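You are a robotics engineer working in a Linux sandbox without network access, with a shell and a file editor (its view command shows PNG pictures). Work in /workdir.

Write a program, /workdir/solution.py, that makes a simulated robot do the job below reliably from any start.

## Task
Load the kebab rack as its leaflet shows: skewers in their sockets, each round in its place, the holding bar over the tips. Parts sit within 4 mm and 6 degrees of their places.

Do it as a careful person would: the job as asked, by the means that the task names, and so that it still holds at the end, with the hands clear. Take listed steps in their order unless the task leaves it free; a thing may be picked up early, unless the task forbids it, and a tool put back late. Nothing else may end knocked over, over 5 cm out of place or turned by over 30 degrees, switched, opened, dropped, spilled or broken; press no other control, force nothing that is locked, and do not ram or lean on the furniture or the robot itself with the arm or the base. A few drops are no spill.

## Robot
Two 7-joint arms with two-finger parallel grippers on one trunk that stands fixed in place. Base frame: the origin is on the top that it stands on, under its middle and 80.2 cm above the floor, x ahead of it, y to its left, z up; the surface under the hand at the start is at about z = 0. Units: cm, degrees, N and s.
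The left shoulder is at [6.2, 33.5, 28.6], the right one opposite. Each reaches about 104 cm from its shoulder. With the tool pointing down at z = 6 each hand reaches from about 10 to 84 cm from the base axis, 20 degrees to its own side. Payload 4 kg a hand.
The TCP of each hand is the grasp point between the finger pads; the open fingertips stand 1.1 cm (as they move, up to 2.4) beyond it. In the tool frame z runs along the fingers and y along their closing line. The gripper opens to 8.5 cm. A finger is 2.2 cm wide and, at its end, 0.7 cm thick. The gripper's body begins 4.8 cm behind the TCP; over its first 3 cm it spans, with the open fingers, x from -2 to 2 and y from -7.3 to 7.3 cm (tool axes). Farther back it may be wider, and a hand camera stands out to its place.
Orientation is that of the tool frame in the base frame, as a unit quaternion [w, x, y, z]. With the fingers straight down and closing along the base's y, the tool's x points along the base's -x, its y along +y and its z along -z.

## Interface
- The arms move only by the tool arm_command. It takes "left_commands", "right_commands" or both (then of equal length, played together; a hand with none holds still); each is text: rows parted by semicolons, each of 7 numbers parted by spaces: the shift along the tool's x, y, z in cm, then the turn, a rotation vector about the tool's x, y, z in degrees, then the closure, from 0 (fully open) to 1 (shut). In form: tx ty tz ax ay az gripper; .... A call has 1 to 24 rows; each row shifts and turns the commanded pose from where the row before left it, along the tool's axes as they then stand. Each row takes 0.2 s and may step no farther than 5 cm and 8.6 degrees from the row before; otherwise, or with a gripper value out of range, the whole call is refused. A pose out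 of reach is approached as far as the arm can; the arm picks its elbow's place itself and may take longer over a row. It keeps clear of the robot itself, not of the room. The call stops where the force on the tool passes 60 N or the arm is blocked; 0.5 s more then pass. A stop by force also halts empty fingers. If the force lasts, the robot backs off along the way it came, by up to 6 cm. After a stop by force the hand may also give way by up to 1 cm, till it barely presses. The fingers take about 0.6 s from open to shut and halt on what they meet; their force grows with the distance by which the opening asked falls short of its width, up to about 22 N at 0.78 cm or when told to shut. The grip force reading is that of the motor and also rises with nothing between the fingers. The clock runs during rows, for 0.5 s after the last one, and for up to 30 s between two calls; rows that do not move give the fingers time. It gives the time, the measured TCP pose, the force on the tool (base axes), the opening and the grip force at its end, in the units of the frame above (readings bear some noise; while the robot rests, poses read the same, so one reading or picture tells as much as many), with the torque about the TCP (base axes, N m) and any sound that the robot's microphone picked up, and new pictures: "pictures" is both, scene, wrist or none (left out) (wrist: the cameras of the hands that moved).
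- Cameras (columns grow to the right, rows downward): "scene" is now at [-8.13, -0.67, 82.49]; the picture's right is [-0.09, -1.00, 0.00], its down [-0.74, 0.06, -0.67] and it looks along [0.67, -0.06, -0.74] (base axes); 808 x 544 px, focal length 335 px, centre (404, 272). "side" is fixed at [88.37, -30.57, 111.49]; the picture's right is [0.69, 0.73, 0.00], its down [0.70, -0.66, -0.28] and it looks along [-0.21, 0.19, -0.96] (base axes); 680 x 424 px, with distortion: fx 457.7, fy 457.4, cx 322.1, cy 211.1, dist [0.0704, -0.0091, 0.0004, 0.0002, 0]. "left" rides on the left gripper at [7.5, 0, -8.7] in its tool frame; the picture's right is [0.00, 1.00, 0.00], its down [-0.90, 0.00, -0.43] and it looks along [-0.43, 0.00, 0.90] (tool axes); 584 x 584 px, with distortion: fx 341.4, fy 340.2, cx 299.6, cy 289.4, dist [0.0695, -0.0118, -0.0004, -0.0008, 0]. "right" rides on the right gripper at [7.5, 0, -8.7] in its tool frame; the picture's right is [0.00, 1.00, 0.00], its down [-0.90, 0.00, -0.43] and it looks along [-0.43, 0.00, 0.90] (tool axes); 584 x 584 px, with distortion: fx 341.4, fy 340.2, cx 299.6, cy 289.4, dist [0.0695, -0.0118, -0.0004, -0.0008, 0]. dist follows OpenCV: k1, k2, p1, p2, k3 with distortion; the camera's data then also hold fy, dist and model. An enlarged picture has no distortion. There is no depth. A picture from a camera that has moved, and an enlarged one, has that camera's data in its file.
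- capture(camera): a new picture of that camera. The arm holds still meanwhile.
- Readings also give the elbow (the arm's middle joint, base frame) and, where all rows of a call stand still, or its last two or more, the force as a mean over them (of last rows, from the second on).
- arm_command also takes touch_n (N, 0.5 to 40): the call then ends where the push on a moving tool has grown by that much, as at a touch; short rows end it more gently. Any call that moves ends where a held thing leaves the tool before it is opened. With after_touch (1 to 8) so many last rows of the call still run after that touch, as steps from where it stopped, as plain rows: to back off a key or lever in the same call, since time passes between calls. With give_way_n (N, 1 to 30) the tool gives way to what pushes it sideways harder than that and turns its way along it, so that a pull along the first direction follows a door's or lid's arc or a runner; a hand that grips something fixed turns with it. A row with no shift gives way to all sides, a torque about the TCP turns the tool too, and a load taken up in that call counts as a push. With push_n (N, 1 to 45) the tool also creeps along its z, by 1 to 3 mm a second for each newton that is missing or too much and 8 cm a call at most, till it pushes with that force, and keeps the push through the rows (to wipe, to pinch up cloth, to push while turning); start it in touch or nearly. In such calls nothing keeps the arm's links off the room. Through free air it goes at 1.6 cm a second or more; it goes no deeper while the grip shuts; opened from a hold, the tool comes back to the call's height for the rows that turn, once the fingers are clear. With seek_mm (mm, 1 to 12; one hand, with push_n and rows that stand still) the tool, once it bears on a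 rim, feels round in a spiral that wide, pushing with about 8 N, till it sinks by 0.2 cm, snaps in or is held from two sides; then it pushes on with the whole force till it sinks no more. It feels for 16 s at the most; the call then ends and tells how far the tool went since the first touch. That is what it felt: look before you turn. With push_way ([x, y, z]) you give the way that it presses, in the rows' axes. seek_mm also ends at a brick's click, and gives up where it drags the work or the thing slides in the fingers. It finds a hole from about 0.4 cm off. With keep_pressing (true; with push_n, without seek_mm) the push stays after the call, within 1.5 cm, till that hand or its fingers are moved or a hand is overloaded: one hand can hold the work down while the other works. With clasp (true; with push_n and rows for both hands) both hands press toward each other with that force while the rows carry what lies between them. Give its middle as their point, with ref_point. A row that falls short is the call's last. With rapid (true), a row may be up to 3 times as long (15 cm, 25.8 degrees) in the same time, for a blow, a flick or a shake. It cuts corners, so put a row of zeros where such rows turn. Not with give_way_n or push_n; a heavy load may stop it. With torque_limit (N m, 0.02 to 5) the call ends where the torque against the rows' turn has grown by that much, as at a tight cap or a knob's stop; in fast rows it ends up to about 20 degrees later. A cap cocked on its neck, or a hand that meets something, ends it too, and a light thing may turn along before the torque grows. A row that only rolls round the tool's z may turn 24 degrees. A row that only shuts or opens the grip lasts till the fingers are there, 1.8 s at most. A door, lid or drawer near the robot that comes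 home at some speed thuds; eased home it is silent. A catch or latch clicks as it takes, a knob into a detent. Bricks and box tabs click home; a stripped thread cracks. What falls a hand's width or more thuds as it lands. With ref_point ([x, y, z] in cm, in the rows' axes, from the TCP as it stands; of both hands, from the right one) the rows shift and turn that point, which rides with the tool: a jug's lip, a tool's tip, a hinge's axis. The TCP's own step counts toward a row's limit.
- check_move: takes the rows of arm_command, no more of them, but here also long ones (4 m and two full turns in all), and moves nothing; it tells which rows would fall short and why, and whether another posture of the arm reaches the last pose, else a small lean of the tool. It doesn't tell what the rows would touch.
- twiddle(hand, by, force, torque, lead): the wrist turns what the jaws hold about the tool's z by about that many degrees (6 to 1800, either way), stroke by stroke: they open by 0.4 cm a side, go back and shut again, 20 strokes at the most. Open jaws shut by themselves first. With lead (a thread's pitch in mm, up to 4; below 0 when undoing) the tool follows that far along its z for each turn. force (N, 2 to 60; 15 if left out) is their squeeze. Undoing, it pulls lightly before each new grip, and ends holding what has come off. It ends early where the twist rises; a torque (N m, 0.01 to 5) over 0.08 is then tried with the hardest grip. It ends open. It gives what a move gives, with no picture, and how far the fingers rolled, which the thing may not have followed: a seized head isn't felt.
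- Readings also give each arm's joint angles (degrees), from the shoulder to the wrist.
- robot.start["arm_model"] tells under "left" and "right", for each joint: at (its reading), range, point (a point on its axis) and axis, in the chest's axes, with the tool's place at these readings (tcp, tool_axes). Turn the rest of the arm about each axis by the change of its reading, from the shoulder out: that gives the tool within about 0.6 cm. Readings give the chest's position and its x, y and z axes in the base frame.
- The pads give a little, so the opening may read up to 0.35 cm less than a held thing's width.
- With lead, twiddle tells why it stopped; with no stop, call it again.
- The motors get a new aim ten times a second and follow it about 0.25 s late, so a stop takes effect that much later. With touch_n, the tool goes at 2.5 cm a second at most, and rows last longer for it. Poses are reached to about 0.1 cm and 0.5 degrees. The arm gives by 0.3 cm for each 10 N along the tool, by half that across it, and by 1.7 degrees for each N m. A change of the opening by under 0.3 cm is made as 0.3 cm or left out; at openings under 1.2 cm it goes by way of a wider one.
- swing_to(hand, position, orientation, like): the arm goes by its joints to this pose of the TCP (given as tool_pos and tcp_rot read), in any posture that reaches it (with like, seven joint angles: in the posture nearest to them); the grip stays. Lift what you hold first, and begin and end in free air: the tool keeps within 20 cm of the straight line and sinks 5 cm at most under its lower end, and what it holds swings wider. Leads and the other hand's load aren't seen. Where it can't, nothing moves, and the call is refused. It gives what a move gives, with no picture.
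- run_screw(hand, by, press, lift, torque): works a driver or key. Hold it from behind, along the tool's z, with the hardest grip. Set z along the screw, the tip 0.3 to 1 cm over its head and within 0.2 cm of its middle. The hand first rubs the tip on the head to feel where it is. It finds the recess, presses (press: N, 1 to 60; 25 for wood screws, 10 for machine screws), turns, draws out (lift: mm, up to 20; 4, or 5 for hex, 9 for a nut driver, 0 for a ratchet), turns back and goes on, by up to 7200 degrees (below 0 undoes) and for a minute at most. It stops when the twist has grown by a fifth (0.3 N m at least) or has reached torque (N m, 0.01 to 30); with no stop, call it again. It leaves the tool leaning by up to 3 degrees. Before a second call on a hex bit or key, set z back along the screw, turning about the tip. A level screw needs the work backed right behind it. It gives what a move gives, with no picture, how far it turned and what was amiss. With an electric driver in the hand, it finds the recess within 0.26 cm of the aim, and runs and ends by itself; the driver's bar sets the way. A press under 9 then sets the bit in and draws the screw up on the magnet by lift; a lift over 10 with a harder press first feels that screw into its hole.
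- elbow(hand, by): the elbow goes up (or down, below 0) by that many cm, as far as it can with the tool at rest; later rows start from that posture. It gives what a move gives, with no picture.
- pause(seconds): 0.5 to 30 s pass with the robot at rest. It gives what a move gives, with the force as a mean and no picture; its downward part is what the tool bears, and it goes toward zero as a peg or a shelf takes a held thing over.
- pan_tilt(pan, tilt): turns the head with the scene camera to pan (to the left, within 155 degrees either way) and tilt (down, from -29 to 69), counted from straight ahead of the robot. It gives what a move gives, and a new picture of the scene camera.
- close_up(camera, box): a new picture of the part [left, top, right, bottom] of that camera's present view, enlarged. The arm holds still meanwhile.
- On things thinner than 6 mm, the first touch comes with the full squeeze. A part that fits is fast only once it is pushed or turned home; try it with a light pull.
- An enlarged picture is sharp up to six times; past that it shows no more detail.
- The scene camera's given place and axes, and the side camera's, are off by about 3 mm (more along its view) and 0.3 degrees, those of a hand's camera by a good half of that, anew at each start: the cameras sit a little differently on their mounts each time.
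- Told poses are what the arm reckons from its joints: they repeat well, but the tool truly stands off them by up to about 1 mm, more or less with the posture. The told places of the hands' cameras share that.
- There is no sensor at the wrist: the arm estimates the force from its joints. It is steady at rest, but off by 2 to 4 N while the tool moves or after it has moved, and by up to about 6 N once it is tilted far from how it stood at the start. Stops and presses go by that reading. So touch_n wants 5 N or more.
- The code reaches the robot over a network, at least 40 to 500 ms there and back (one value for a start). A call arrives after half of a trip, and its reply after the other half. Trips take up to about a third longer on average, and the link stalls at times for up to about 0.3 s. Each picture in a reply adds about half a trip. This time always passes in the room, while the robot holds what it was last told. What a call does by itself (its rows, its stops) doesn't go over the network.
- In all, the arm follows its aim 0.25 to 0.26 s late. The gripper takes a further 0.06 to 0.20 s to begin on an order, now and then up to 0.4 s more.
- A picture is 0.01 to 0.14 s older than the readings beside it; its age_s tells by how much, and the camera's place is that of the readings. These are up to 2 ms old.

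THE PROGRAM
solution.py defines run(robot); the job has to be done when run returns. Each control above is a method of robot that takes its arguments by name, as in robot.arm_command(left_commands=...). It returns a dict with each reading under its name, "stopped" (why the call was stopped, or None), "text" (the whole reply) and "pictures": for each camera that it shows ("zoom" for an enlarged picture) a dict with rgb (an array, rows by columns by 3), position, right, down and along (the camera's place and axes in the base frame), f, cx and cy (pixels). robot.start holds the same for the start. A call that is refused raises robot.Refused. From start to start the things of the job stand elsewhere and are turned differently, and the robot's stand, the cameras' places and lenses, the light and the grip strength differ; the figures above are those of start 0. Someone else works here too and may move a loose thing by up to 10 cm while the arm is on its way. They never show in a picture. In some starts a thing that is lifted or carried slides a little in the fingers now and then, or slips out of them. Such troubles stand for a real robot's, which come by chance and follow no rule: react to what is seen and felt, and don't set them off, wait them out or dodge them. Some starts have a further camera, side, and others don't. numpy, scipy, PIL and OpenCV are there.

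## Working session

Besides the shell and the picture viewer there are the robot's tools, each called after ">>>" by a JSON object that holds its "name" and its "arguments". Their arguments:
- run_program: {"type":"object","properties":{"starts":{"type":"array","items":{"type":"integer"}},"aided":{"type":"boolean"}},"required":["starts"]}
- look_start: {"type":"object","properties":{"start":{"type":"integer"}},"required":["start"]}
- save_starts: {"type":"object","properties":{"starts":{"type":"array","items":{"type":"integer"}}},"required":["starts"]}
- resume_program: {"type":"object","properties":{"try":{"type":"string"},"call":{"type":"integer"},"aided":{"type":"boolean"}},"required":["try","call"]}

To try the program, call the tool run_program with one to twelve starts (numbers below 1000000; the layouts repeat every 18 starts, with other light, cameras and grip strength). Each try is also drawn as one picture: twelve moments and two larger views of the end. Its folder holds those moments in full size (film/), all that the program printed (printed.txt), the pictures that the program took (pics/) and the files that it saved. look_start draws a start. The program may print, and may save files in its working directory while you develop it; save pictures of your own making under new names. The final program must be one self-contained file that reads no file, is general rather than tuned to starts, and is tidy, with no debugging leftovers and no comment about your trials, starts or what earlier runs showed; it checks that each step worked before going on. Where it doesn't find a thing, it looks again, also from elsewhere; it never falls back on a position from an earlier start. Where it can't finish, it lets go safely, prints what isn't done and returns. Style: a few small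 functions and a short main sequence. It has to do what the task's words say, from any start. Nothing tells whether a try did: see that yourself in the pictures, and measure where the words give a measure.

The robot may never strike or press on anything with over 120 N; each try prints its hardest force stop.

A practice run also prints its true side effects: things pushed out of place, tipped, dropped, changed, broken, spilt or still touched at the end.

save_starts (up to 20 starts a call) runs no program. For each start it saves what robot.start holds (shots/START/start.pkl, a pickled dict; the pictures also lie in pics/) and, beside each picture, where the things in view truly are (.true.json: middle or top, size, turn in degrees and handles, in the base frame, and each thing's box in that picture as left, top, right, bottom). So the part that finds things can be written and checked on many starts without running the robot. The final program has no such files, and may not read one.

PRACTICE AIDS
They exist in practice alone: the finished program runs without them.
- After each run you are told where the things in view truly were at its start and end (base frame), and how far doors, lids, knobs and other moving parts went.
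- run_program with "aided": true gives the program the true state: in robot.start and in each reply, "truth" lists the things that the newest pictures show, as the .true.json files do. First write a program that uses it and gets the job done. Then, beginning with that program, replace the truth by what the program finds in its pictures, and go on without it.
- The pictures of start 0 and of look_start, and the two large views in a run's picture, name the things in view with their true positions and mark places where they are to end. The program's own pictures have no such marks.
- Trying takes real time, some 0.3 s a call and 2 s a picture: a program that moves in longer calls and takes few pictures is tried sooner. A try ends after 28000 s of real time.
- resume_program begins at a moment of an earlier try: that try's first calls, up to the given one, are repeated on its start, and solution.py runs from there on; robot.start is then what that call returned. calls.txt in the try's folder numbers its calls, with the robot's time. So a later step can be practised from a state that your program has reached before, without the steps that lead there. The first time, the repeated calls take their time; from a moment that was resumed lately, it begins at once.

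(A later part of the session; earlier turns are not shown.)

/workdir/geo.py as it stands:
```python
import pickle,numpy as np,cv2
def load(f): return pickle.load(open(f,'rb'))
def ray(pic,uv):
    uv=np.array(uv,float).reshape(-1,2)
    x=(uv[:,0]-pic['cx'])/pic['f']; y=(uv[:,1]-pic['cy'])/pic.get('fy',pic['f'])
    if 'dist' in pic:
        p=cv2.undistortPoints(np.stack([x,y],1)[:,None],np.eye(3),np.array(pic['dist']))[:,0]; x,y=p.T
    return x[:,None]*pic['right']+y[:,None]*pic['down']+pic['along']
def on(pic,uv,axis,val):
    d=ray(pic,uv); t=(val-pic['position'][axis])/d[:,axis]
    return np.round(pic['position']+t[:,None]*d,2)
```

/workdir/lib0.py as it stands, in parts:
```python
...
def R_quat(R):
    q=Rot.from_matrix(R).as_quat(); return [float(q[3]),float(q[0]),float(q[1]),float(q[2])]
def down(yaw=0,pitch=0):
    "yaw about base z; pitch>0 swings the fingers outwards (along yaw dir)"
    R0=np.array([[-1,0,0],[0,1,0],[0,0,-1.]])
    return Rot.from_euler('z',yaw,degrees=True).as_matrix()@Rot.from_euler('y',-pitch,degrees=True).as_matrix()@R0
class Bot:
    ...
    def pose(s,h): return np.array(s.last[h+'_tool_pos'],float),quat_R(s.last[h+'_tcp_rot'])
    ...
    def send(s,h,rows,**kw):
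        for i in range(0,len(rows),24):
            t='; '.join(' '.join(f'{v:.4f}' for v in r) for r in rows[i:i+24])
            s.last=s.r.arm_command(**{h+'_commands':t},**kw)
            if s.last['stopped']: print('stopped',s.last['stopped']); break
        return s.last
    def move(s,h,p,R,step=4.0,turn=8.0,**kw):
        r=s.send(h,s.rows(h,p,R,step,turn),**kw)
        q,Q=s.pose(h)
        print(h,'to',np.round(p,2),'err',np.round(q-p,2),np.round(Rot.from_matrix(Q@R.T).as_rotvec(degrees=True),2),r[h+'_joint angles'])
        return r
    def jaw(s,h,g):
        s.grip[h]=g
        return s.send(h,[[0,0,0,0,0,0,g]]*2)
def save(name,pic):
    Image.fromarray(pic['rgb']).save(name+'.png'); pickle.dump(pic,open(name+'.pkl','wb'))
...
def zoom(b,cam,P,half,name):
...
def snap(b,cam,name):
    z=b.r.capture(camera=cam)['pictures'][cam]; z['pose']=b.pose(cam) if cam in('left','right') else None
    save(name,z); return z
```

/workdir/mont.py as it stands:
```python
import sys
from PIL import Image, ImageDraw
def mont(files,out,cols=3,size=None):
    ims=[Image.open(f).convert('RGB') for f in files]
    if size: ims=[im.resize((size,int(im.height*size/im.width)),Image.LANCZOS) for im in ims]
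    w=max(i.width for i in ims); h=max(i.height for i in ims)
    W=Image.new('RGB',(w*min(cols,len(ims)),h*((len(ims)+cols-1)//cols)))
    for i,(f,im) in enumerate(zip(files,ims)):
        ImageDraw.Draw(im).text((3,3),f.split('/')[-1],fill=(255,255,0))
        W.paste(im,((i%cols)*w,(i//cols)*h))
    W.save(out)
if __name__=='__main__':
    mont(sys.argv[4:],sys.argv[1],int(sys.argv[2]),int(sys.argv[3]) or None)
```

>>> {"name": "run_program", "arguments": {"starts": [4]}}

```text
start 4: the program ran to its end; ended at 30 s after 15 calls; force stops 0; side effects: none; picture: runs/007_start4/film.png
truly, at the start (base frame, cm): steel skewer middle [62.5, 21.0, 7.8], turned 90.0 degrees; steel skewer middle [62.5, 28.0, 7.8], turned 90.0 degrees; steel skewer middle [62.5, 35.0, 7.8], turned 90.0 degrees; corn round middle [43.3, -16.7, 2.2], turned -175.0 degrees; onion round middle [68.2, -19.7, 2.2], turned -38.0 degrees; zucchini round middle [49.5, -30.1, 2.2], turned 167.0 degrees; sausage round middle [67.6, -38.4, 2.2], turned -53.0 degrees; corn round middle [67.7, -29.9, 2.2], turned 131.0 degrees; sausage round middle [41.9, -6.1, 2.2], turned -150.0 degrees; zucchini round middle [57.8, -36.7, 2.2], turned 44.0 degrees; sausage round middle [50.4, -43.6, 2.2], turned -148.0 degrees; onion round middle [40.7, -38.8, 2.2], turned 77.0 degrees; holding bar middle [47.5, 28.0, 2.6], turned 90.0 degrees; kebab leaflet middle [19.8, -1.2, 13.3], turned 79.0 degrees; kebab rack middle [53.5, -2.0, 7.6], turned 90.0 degrees; blue prep board middle [54.0, -2.0, 1.7], turned 90.0 degrees
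truly, at the end (base frame, cm): steel skewer middle [62.5, 21.0, 7.8], turned 90.0 degrees; steel skewer middle [62.5, 28.0, 7.8], turned 90.0 degrees; steel skewer middle [62.5, 35.0, 7.8], turned 90.0 degrees; corn round middle [43.3, -16.7, 2.2], turned -175.0 degrees; onion round middle [68.2, -19.7, 2.2], turned -38.0 degrees; zucchini round middle [49.5, -30.1, 2.2], turned 167.0 degrees; sausage round middle [67.6, -38.4, 2.2], turned -53.0 degrees; corn round middle [67.7, -29.9, 2.2], turned 131.0 degrees; sausage round middle [41.9, -6.1, 2.2], turned -150.0 degrees; zucchini round middle [57.8, -36.7, 2.2], turned 44.0 degrees; sausage round middle [50.4, -43.6, 2.2], turned -148.0 degrees; onion round middle [40.7, -38.8, 2.2], turned 77.0 degrees; holding bar middle [47.5, 28.0, 2.6], turned 90.0 degrees; kebab rack middle [53.5, -2.0, 7.6], turned 90.0 degrees; blue prep board middle [54.0, -2.0, 1.7], turned 90.0 degrees; kebab leaflet middle [19.8, -1.2, 13.3], turned 79.0 degrees
left to [45 30 38] err [-0.01  0.08  0.01] [-0.32  0.    0.16] [-0.4, 10.7, -5.4, 81.2, 0.7, 88.1, 85.0]
right to [ 50 -15  30] err [-0.08  0.04 -0.02] [ 0.16  0.16 -0.16] [-5.2, 30.2, -46.3, 76.9, 21.3, 81.8, 49.7]
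right to [ 50 -15  30] err [ 0.07 -0.05  0.03] [-0.34 -0.    0.23] [6.6, 25.8, -24.9, 77.0, 11.0, 79.7, -31.2]
left to [50 15 38] err [ 0.11 -0.05 -0.05] [ 0.25  0.12 -0.27] [-20.9, 26.1, -11.7, 93.9, -58.5, 84.1, 119.7]
right to [ 50 -15  30] err [ 0.    0.03 -0.04] [ 0.24 -0.41 -0.  ] [-5.4, 29.8, -46.2, 77.5, 21.3, 81.0, 49.9]
right to [ 50 -15  30] err [-0.04  0.03 -0.03] [ 0.11  0.11 -0.23] [6.4, 25.6, -24.9, 77.4, 10.6, 79.4, -31.3]
right to [ 50 -15  30] err [-0.02 -0.01  0.  ] [-0.16 -0.    0.32] [18.1, 23.6, -6.3, 77.9, 2.7, 78.6, -114.1]
```

```bash
cd /workdir; python3 - <<'E'
from geo import *
from PIL import Image
D='runs/007_start4/'
outs=[]
for n in ['g1','g2','g3','g4']:
    p=load(D+n+'.pkl')
    # rectify onto plane y=-15 : x horizontal, z vertical, 25 px/cm
    s=25; X,Z=np.meshgrid(np.arange(-12*s,12*s)/s+50,52-np.arange(26*s)/s)
    P=np.stack([X,np.full_like(X,-15),Z],-1)-p['position']
    z=P@p['along']; u=p['cx']+p['f']*(P@p['right'])/z; v=p['cy']+p['f']*(P@p['down'])/z
    im=cv2.remap(p['rgb'],u.astype('f4'),v.astype('f4'),cv2.INTER_LINEAR)
    im=(255*(im/255.)**0.6).astype('u1')
    for k in range(-12,12,2):
        cv2.line(im,((k+12)*s,0),((k+12)*s,26*s),(255,255,0) if k else (255,0,0),1); cv2.putText(im,str(k),((k+12)*s+2,12),0,.4,(255,0,0))
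    for k in range(-4,22,2):
        cv2.line(im,(0,(22-k)*s),(24*s,(22-k)*s),(255,255,0) if k else (255,0,0),1); cv2.putText(im,str(k),(2,(22-k)*s-2),0,.4,(255,0,0))
    outs.append(im)
    print(p['position'])
Image.fromarray(np.vstack([np.hstack(outs[:2]),np.hstack(outs[2:])])).save('v/a.png')
E
```

```text
[50.14 19.65 48.5 ]
[50.14 19.65 48.5 ]
[50.14 19.65 48.5 ]
[50.14 19.65 48.5 ]
```

View /workdir/v/a.png

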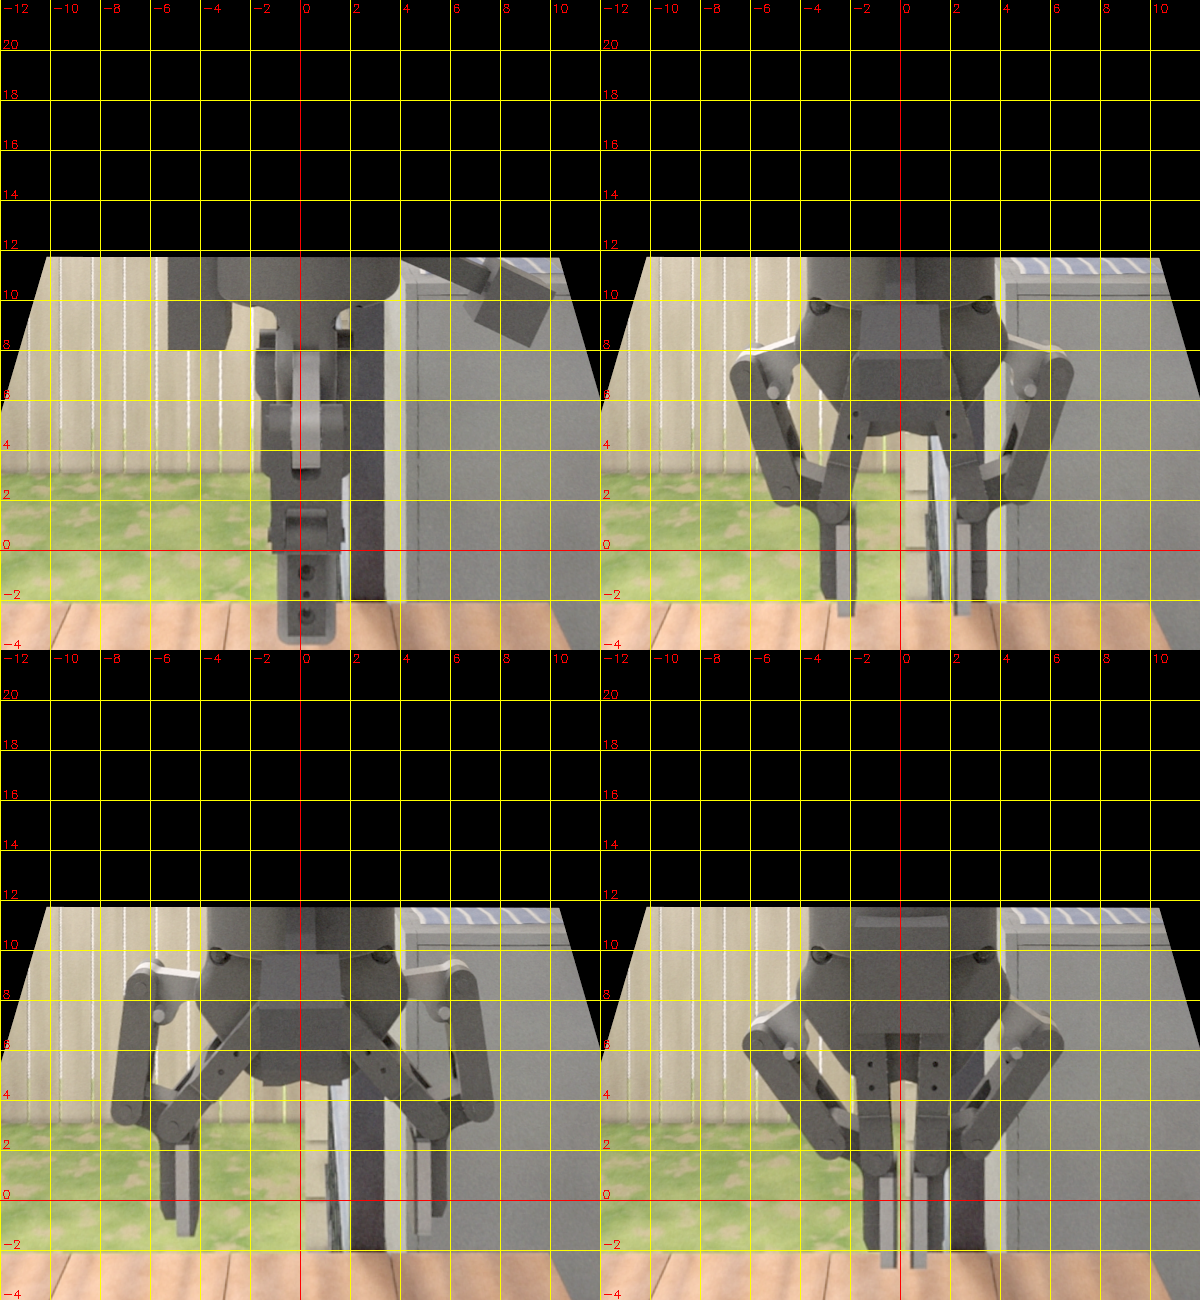

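```bash
cd /workdir; cat lib0.py > solution.py; cat >> solution.py <<'E'
def run(robot):
    b=Bot(robot)
    b.move('left',[60,23,25],down(90))
    b.move('left',[60,23,25],down(180))
    b.move('right',[50,-45,30],down(0))
    L=np.array([27.3,-10.9,13.3])
    for i,(dy,dz) in enumerate([(-10,5),(10,5),(-10,-6),(10,-6)]):
        zoom(b,'side',L+[5-dz*.35,dy,dz],50,f'l{i}')
    b.move('left',[66,-2,20],down(170,-10))
    b.move('left',[68,-2,14],down(170,0))
    snap(b,'left','front')
    b.move('left',[66,-2,22],down(170,-10))
    b.move('left',[67.5,16,22],down(180))
    b.move('left',[67.5,16,22],down(90))
    b.jaw('left',0.6)
    b.move('left',[67.5,16,12],down(90))
    snap(b,'left','pre')
    r=b.jaw('left',1); print(r['text'])
    snap(b,'left','held0')
    b.move('left',[67.5,16,18],down(90),step=1)
    snap(b,'left','held1')
    zoom(b,'left',[67.5,16,9],50,'held2')
    zoom(b,'scene',[67.5,16,12],35,'held3')
E
```

```text
(no output)
```

>>> {"name": "run_program", "arguments": {"starts": [14], "aided": true}}

```text
start 14: the program ran to its end; ended at 30 s after 22 calls; force stops 0; side effects: kebab skewer0 is still touched; picture: runs/008_start14/film.png
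truly, at the start (base frame, cm): steel skewer middle [67.5, 16.0, 7.8], turned 90.0 degrees; steel skewer middle [67.5, 23.0, 7.8], turned 90.0 degrees; steel skewer middle [67.5, 30.0, 7.8], turned 90.0 degrees; corn round middle [57.5, -26.9, 2.2], turned 169.0 degrees; onion round middle [43.3, -31.7, 2.2], turned -78.0 degrees; zucchini round middle [50.8, -49.1, 2.2], turned 128.0 degrees; sausage round middle [64.2, -30.8, 2.2], turned -177.0 degrees; corn round middle [66.1, -44.3, 2.2], turned 20.0 degrees; sausage round middle [48.9, -40.4, 2.2], turned 176.0 degrees; zucchini round middle [72.5, -18.3, 2.2], turned 41.0 degrees; sausage round middle [76.2, -46.6, 2.2], turned 52.0 degrees; onion round middle [75.1, -26.1, 2.2], turned -35.0 degrees; holding bar middle [52.5, 23.0, 2.6], turned 90.0 degrees; kebab leaflet middle [27.3, -10.9, 13.3], turned 86.0 degrees; tea towel middle [25.2, -47.9, 2.3], its own corners [[35.9, -48.9, 0.3], [29.6, -38.6, 0.4], [29.6, -45.0, 6.1], [12.4, -63.4, 0.8]], 23% lying open; kebab rack middle [58.5, -7.0, 7.6], turned 90.0 degrees
truly, at the end (base frame, cm): steel skewer middle [67.5, 16.0, 13.8], turned 89.0 degrees; steel skewer middle [67.5, 23.0, 7.8], turned 90.0 degrees; steel skewer middle [67.5, 30.0, 7.8], turned 90.0 degrees; corn round middle [57.5, -26.9, 2.2], turned 169.0 degrees; onion round middle [43.3, -31.7, 2.2], turned -77.0 degrees; zucchini round middle [50.8, -49.1, 2.2], turned 128.0 degrees; sausage round middle [64.2, -30.8, 2.2], turned -177.0 degrees; corn round middle [66.1, -44.3, 2.2], turned 20.0 degrees; sausage round middle [48.9, -40.4, 2.2], turned 177.0 degrees; zucchini round middle [72.5, -18.3, 2.2], turned 41.0 degrees; sausage round middle [76.2, -46.6, 2.2], turned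 52.0 degrees; onion round middle [75.1, -26.1, 2.2], turned -35.0 degrees; holding bar middle [52.5, 23.0, 2.6], turned 90.0 degrees; kebab rack middle [58.5, -7.0, 7.6], turned 90.0 degrees; blue prep board middle [59.0, -7.0, 1.7], turned 90.0 degrees; tea towel middle [25.2, -47.9, 2.3], its own corners [[35.9, -48.9, 0.3], [29.6, -38.6, 0.4], [29.6, -45.0, 6.1], [12.4, -63.4, 0.8]], 23% lying open
left to [60 23 25] err [0.02 0.05 0.01] [ 0.16 -0.    0.  ] [8.0, 35.4, -4.5, 67.5, 2.8, 77.2, 77.7]
left to [60 23 25] err [0.01 0.01 0.03] [-0.11  0.11  0.23] [19.3, 35.5, 17.0, 68.0, -10.1, 77.9, -3.3]
right to [ 50 -45  30] err [ 0.07 -0.03 -0.02] [0.23 0.   0.11] [25.0, 31.3, 68.0, 83.4, -29.1, 84.7, -137.2]
left to [66 -2 20] err [-0.03  0.13  0.01] [-0.14 -0.01 -0.27] [36.5, 52.0, 13.9, 45.7, -8.2, 73.6, -16.9]
left to [68 -2 14] err [-0.01 -0.12  0.04] [ 0.23 -0.02  0.24] [30.7, 71.6, 12.0, 12.5, -11.3, 96.2, -18.2]
left to [66 -2 22] err [-0.05  0.1  -0.08] [-0.27  0.24  0.19] [36.0, 51.7, 13.4, 42.8, -7.9, 76.8, -17.5]
left to [67.5 16.  22. ] err [ 0.18 -0.12  0.09] [-0.11 -0.34 -0.34] [20.6, 50.6, 15.2, 44.1, -11.7, 86.0, -9.6]
left to [67.5 16.  22. ] err [-0.07  0.04 -0.06] [ 0.32 -0.    0.16] [14.5, 50.6, -2.8, 44.0, 2.5, 85.6, 73.4]
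left to [67.5 16.  12. ] err [ 0.   -0.03  0.02] [-0.08  0.24  0.16] [14.7, 54.3, -1.5, 54.5, 1.1, 71.3, 73.8]
clock: 26.0
left_tool_pos: [67.5, 15.97, 11.99]
left_tcp_rot: [0.002, 0.708, -0.706, -0.001]
left_ft_force: [0.5, 1.5, 0.5]
left_mean force: [0.34, 1.53, 0.57]
left_moment: [-0.17, -0.12, -0.16]
left_opening: 0.59
left_finger_force: 28.3
left_joint angles: [14.7, 54.4, -1.5, 54.5, 1.1, 71.4, 73.9]
left_elbow: [39.2, 24.9, 53.1]
right_tool_pos: [50.02, -45.01, 29.99]
right_tcp_rot: [0.001, 0.0, 1.0, 0.0]
right_ft_force: [2.6, -0.8, 0.2]
right_mean force: [2.57, -0.8, 0.15]
right_moment: [0.01, 0.36, 0.06]
right_opening: 8.51
right_finger_force: 0.0
right_joint angles: [25.4, 31.2, 68.2, 83.6, -29.0, 84.4, -137.3]
right_elbow: [26.61, -24.27, 64.29]
left joints allow a turn about the tool's z of: [120.0, -270.0]
chest position: [0.02, -0.01, 28.58]
chest axes: [[1.0, 0.0, 0.0], [0.0, 1.0, 0.0], [0.0, 0.0, 1.0]]
head pan, tilt: [-9.3, 53.5]
left to [67.5 16.  18. ] err [0.01 0.02 0.06] [-0.08  0.08 -0.32] [14.5, 51.6, -1.9, 48.9, 1.4, 79.6, 74.3]
```

```bash
cd /workdir/runs/008_start14; python3 ../../mont.py ../../v/a.png 2 0 l0.png l1.png l2.png l3.png;  python3 ../../mont.py ../../v/b.png 3 520 front.png pre.png held0.png held1.png held2.png held3.png
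```

```text
(no output)
```

View /workdir/v/a.png

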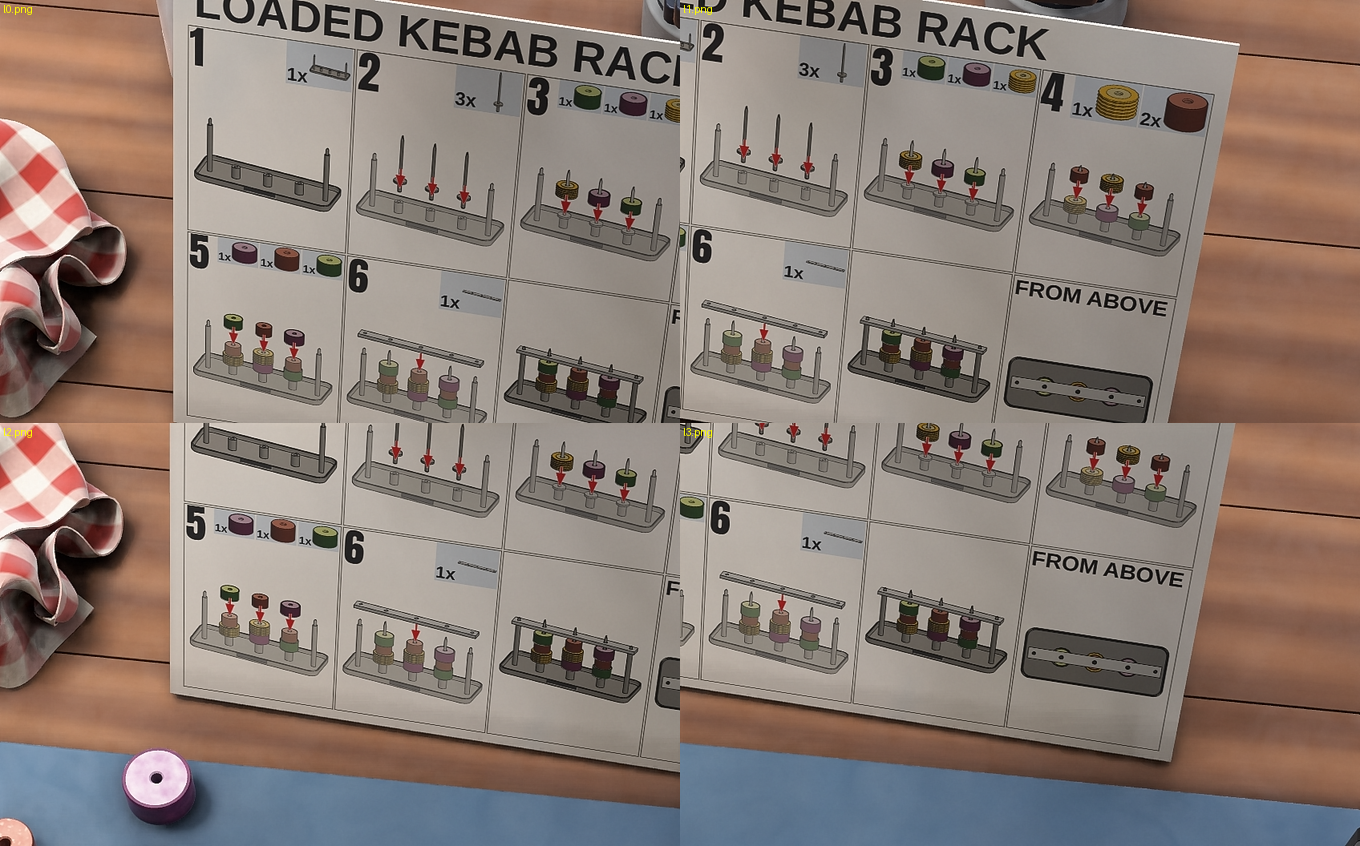

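View /workdir/v/b.png

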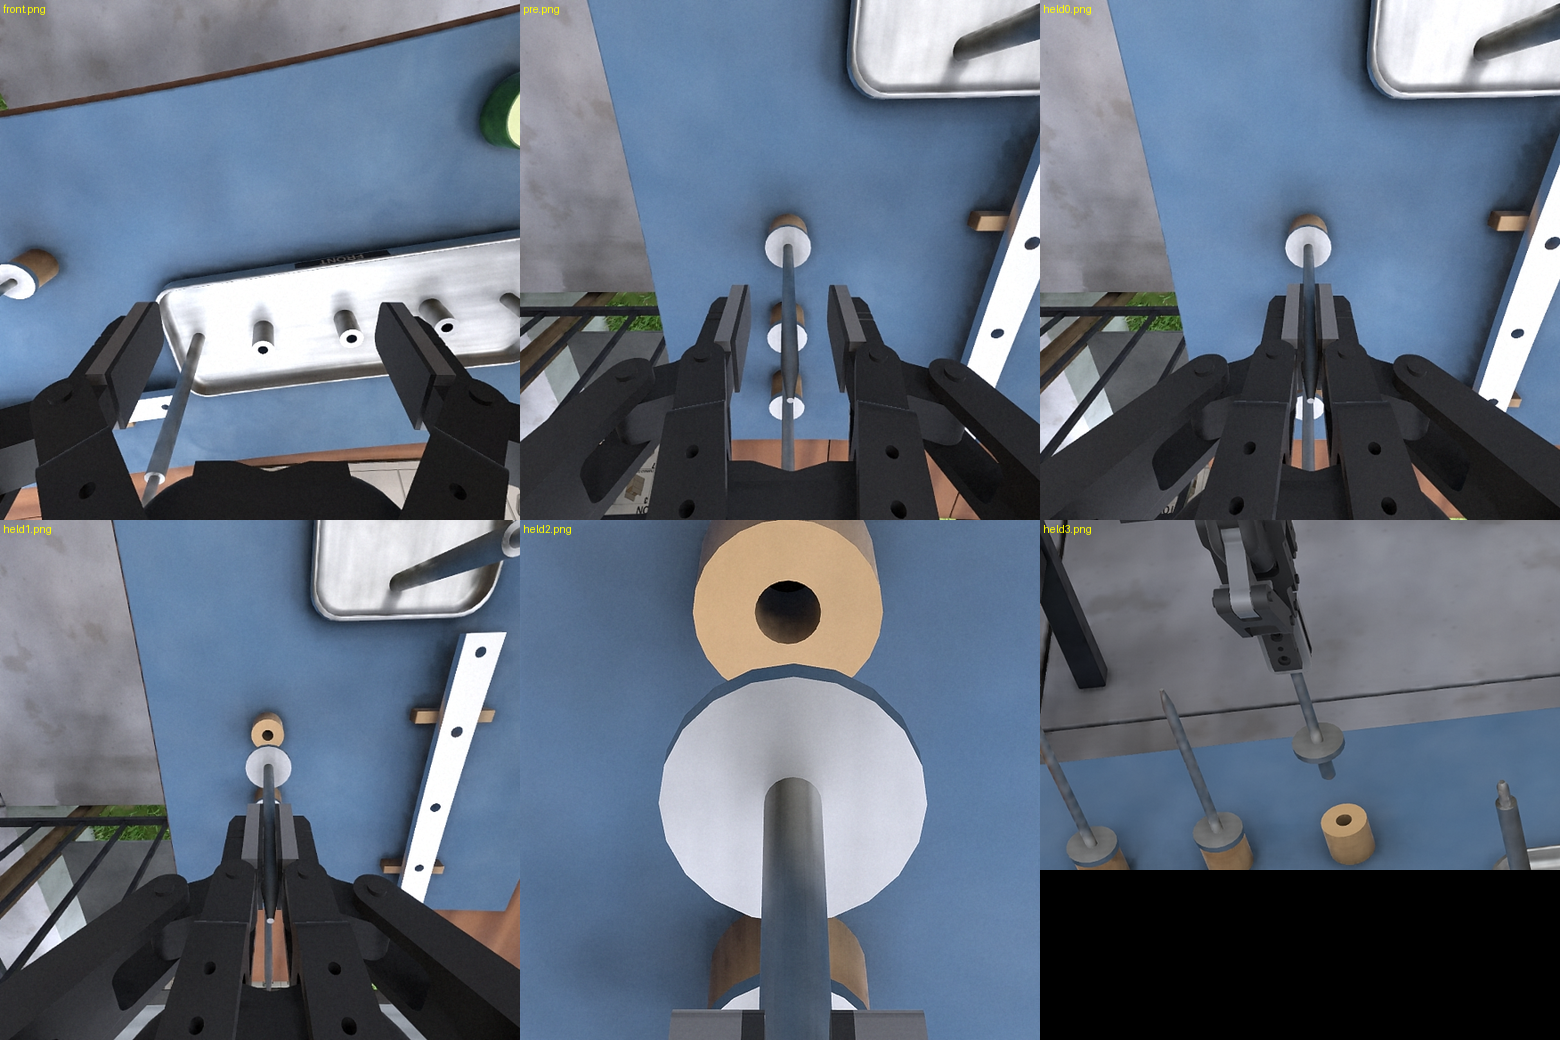

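```bash
cd /workdir; cat >> geo.py <<'E'
def proj(pic,P):
    d=np.array(P,float)-pic['position']; z=d@pic['along']
    x,y=(d@pic['right'])/z,(d@pic['down'])/z
    if 'dist' in pic:
        k1,k2,p1,p2,k3=pic['dist']; r2=x*x+y*y; k=1+k1*r2+k2*r2*r2
        x,y=x*k+2*p1*x*y+p2*(r2+2*x*x),y*k+p1*(r2+2*y*y)+2*p2*x*y
    return np.stack([pic['cx']+pic['f']*x,pic['cy']+pic.get('fy',pic['f'])*y],-1)
def truth(s):
    import json,glob
    seen={}
    for f in glob.glob(f'shots/{s}/pics/*.true.json'):
        for t in json.load(open(f))['things']: seen[(t['name'],tuple(t['centre']))]=t
    T={}
    for k in sorted(seen): T.setdefault(k[0],[]).append(seen[k])
    return T
E
python3 - <<'E'
from geo import *
from PIL import Image
p=load('runs/003_start14/side.pkl')
print(on(p,[[113,25],[594,93]],2,26.5),on(p,[[112,326],[540,392]],2,0.4))
outs=[]
for s in range(18):
    st=load(f'shots/{s}/start.pkl'); L=truth(s)['kebab leaflet'][0]
    a=np.radians(L['yaw']-90); n=np.array([np.cos(a),np.sin(a),0]); t=np.array([-n[1],n[0],0])
    o=np.array([*L['centre'][:2],0.3])+9.65*n; up=np.array([0,0,26.3])-9.7*n; up/=np.linalg.norm(up)
    U,V=np.meshgrid(np.arange(-22,22,1/11),np.arange(29,-1,-1/11))
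    P=o+U[...,None]*t+V[...,None]*up
    p=st['pictures']['side']; uv=proj(p,P).astype('f4')
    im=cv2.remap(p['rgb'],uv[...,0],uv[...,1],cv2.INTER_CUBIC)
    outs.append(im)
outs+= [outs[0]*0]*2
Image.fromarray(np.vstack([np.hstack(outs[i*4:i*4+4]) for i in range(5)])).save('v/a.png')
E
```

```text
[[ 20.79 -31.38  26.5 ]
 [ 23.44  10.41  26.5 ]] [[ 35.74 -32.52   0.4 ]
 [ 38.47   9.69   0.4 ]]
```

View /workdir/v/a.png

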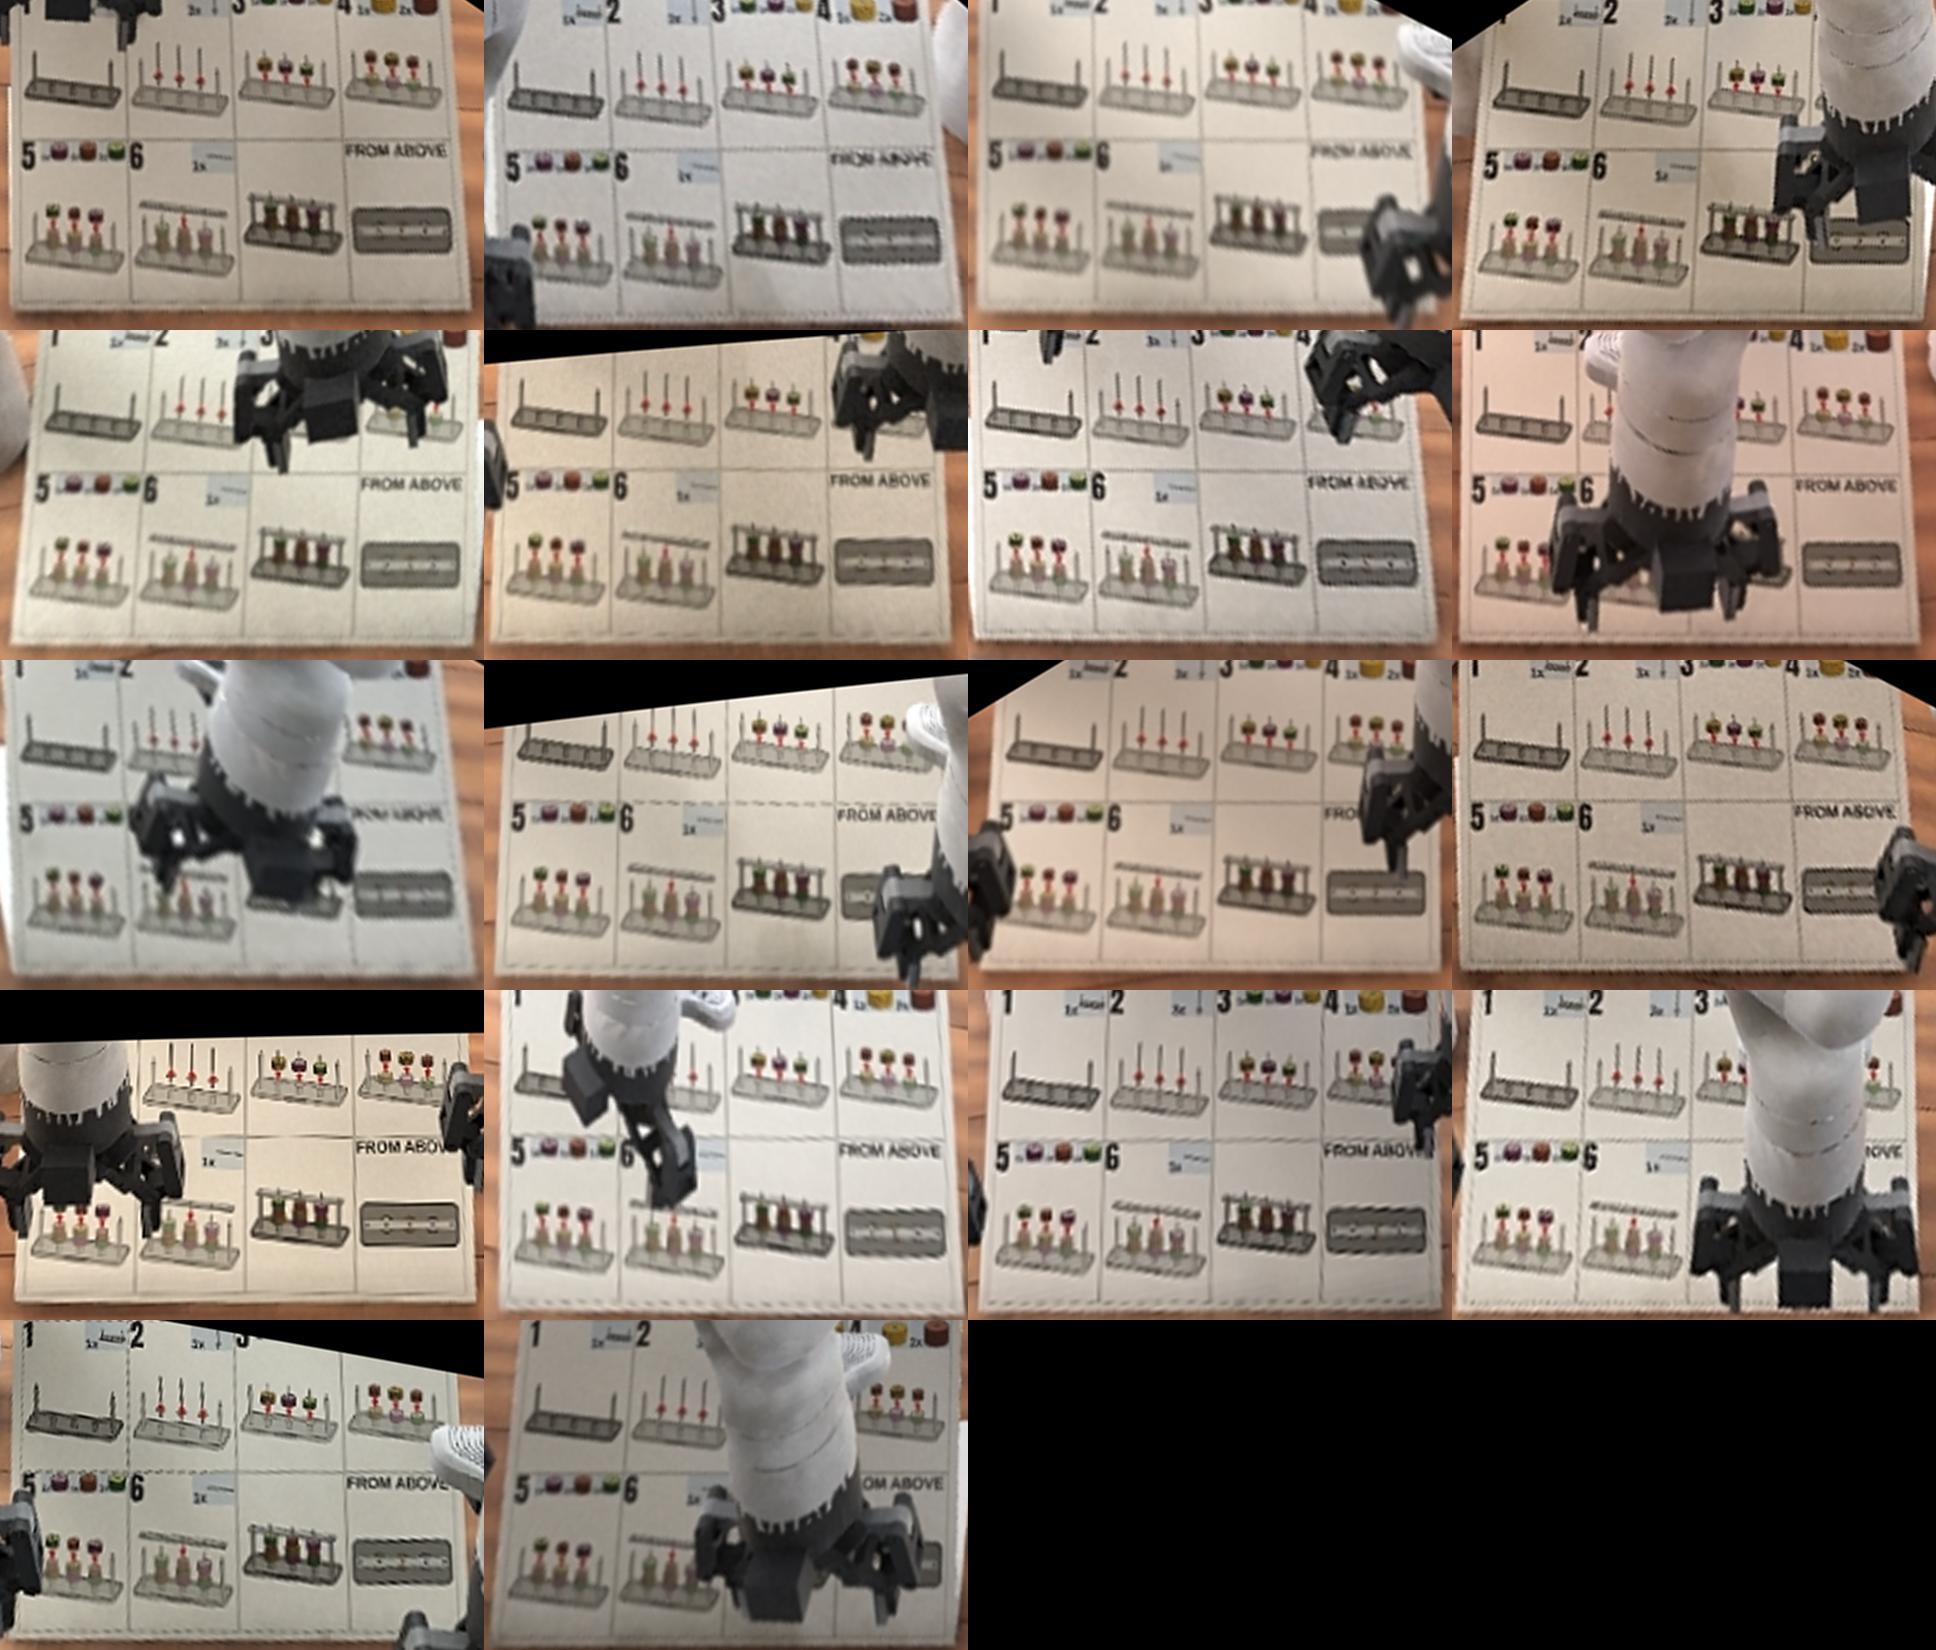

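```bash
cd /workdir; cat lib0.py > solution.py; cat >> solution.py <<'E'
def run(robot):
    b=Bot(robot)
    for h,s in (('left',1),('right',-1)):
        R=down(180-s*60)
        r=robot.swing_to(hand=h,position=[48,s*33,36],orientation=R_quat(R),like=[0,20,0,80,0,80,60])
        b.last=r; print(r['text'])
    b.move('left',[55,10,25],down(180,-40))
    def show(tag):
        p,R=b.pose('left'); print(tag,p,np.round(Rot.from_matrix(R@down(180,-40).T).as_rotvec(degrees=True),2),b.last['left_ft_force'],b.last['clock'])
    for i in range(3):
        b.send('left',[[0]*7]); show('zero')
    for i in range(6):
        b.send('left',[[0,0.03,0,0,0,0,0]]); show('y.03')
    for i in range(4):
        b.send('left',[[0,-0.1,0,0,0,0,0]]); show('y-.1')
    b.send('left',[[0,-4,0,0,0,0,0]]*3); show('y-12')
    for i in range(3):
        b.send('left',[[0]*7]); show('zero')
    b.send('left',[[0,4,0,0,0,0,0]]*3+[[0]*7]*3); show('y+12 settle')
    b.send('left',[[0]*7]); show('zero')
    for i in range(4):
        b.send('left',[[0,0,0,0,0.2,0,0]]); show('ry.2')
    for i in range(3):
        b.move('left',[55,10,25],down(180,-40))
    R=down(180,-40)
    d=R.T@[0,0,-.25]
    for i in range(6):
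        b.send('left',[[*d,0,0,0,0]]*4,touch_n=6); show('down1')
    print(b.last['text'])
    print(robot.check_move(left_commands='0 0 0 0 0 170 0; 0 0 0 0 0 100 0')['text'])
    print({k:v for k,v in robot.check_move(left_commands='0 0 0 0 0 10 0').items()})
E
```

```text
(no output)
```

>>> {"name": "run_program", "arguments": {"starts": [14], "aided": true}}

```text
start 14: the program ran to its end; ended at 53 s after 37 calls; force stops 0; side effects: none; picture: runs/009_start14/film.png
truly, at the start (base frame, cm): steel skewer middle [67.5, 16.0, 7.8], turned 90.0 degrees; steel skewer middle [67.5, 23.0, 7.8], turned 90.0 degrees; steel skewer middle [67.5, 30.0, 7.8], turned 90.0 degrees; corn round middle [57.5, -26.9, 2.2], turned 169.0 degrees; onion round middle [43.3, -31.7, 2.2], turned -78.0 degrees; zucchini round middle [50.8, -49.1, 2.2], turned 128.0 degrees; sausage round middle [64.2, -30.8, 2.2], turned -177.0 degrees; corn round middle [66.1, -44.3, 2.2], turned 20.0 degrees; sausage round middle [48.9, -40.4, 2.2], turned 176.0 degrees; zucchini round middle [72.5, -18.3, 2.2], turned 41.0 degrees; sausage round middle [76.2, -46.6, 2.2], turned 52.0 degrees; onion round middle [75.1, -26.1, 2.2], turned -35.0 degrees; holding bar middle [52.5, 23.0, 2.6], turned 90.0 degrees; kebab leaflet middle [27.3, -10.9, 13.3], turned 86.0 degrees; tea towel middle [25.2, -47.9, 2.3], its own corners [[35.9, -48.9, 0.3], [29.6, -38.6, 0.4], [29.6, -45.0, 6.1], [12.4, -63.4, 0.8]], 23% lying open; kebab rack middle [58.5, -7.0, 7.6], turned 90.0 degrees
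truly, at the end (base frame, cm): steel skewer middle [67.5, 16.0, 7.8], turned 90.0 degrees; steel skewer middle [67.5, 23.0, 7.8], turned 90.0 degrees; steel skewer middle [67.5, 30.0, 7.8], turned 90.0 degrees; corn round middle [57.5, -26.9, 2.2], turned 169.0 degrees; onion round middle [43.3, -31.7, 2.2], turned -78.0 degrees; zucchini round middle [50.8, -49.1, 2.2], turned 128.0 degrees; sausage round middle [64.2, -30.8, 2.2], turned -177.0 degrees; corn round middle [66.1, -44.3, 2.2], turned 20.0 degrees; sausage round middle [48.9, -40.4, 2.2], turned 176.0 degrees; zucchini round middle [72.5, -18.3, 2.2], turned 41.0 degrees; sausage round middle [76.2, -46.6, 2.2], turned 52.0 degrees; onion round middle [75.1, -26.1, 2.2], turned -35.0 degrees; holding bar middle [52.5, 23.0, 2.6], turned 90.0 degrees; kebab rack middle [58.5, -7.0, 7.6], turned 90.0 degrees; blue prep board middle [59.0, -7.0, 1.7], turned 90.0 degrees; kebab leaflet middle [27.3, -10.9, 13.3], turned 86.0 degrees
 79.5, 0.3, 85.8, 59.9]
right_elbow: [16.71, -33.81, 69.28]
left joints allow a turn about the tool's z of: [280.0, -210.0]
chest position: [0.02, -0.01, 28.58]
chest axes: [[1.0, 0.0, 0.0], [0.0, 1.0, 0.0], [0.0, 0.0, 1.0]]
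head pan, tilt: [-9.3, 53.5]
every row is in reach
{'stopped': None, 'text': 'every row is in reach', 'every row is in reach': '', 'truth': [{'name': 'steel skewer', 'centre': [67.5, 16.0, 7.8], 'size': [2.8, 2.8, 13.6], 'yaw': 90.0, 'tilt': 0, 'foot_top_z': [1.0, 14.6]}, {'name': 'steel skewer', 'centre': [67.5, 23.0, 7.8], 'size': [2.8, 2.8, 13.6], 'yaw': 90.0, 'tilt': 0, 'foot_top_z': [1.0, 14.6]}, {'name': 'steel skewer', 'centre': [67.5, 30.0, 7.8], 'size': [2.8, 2.8, 13.6], 'yaw': 90.0, 'tilt': 0, 'foot_top_z': [1.0, 14.6]}, {'name': 'corn round', 'centre': [57.5, -26.9, 2.2], 'size': [4.6, 4.4, 2.4], 'yaw': 169.0, 'tilt': 0, 'foot_top_z': [1.0, 3.4]}, {'name': 'onion round', 'centre': [43.3, -31.7, 2.2], 'size': [4.4, 4.2, 2.4], 'yaw': -78.0, 'tilt': 0, 'foot_top_z': [1.0, 3.4]}, {'name': 'zucchini round', 'centre': [50.8, -49.1, 2.2], 'size': [4.2, 4.0, 2.4], 'yaw': 128.0, 'tilt': 0, 'foot_top_z': [1.0, 3.4]}, {'name': 'sausage round', 'centre': [64.2, -30.8, 2.2], 'size': [3.6, 3.4, 2.4], 'yaw': -177.0, 'tilt': 0, 'foot_top_z': [1.0, 3.4]}, {'name': 'corn round', 'centre': [66.1, -44.3, 2.2], 'size': [4.6, 4.4, 2.4], 'yaw': 20.0, 'tilt': 0, 'foot_top_z': [1.0, 3.4]}, {'name': 'sausage round', 'centre': [48.9, -40.4, 2.2], 'size': [3.6, 3.4, 2.4], 'yaw': 176.0, 'tilt': 0, 'foot_top_z': [1.0, 3.4]}, {'name': 'zucchini round', 'centre': [72.5, -18.3, 2.2], 'size': [4.2, 4.0, 2.4], 'yaw': 41.0, 'tilt': 0, 'foot_top_z': [1.0, 3.4]}, {'name': 'sausage round', 'centre': [76.2, -46.6, 2.2], 'size': [3.6, 3.4, 2.4], 'yaw': 52.0, 'tilt': 0, 'foot_top_z': [1.0, 3.4]}, {'name': 'onion round', 'centre': [75.1, -26.1, 2.2], 'size': [4.4, 4.2, 2.4], 'yaw': -35.0, 'tilt': 0, 'foot_top_z': [1.0, 3.4]}, {'name': 'holding bar', 'centre': [52.5, 23.0, 2.6], 'size': [28.0, 2.6, 0.8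], 'yaw': 90.0, 'tilt': 0, 'foot_top_z': [2.2, 3.0]}, {'name': 'kebab rack', 'centre': [58.5, -7.0, 7.6], 'size': [30.0, 12.0, 13.1], 'yaw': 90.0, 'tilt': 0, 'foot_top_z': [1.0, 14.1]}, {'name': 'blue prep board', 'centre': [59.0, -7.0, 1.7], 'size': [90.0, 37.0, 3.4], 'yaw': 90.0, 'tilt': 0, 'foot_top_z': [0.0, 3.4]}, {'name': 'kebab leaflet', 'centre': [27.3, -10.9, 13.3], 'size': [42.0, 19.3, 26.5], 'yaw': 86.0, 'tilt': 0, 'foot_top_z': [0.0, 26.5]}], 'pictures': {}}
```

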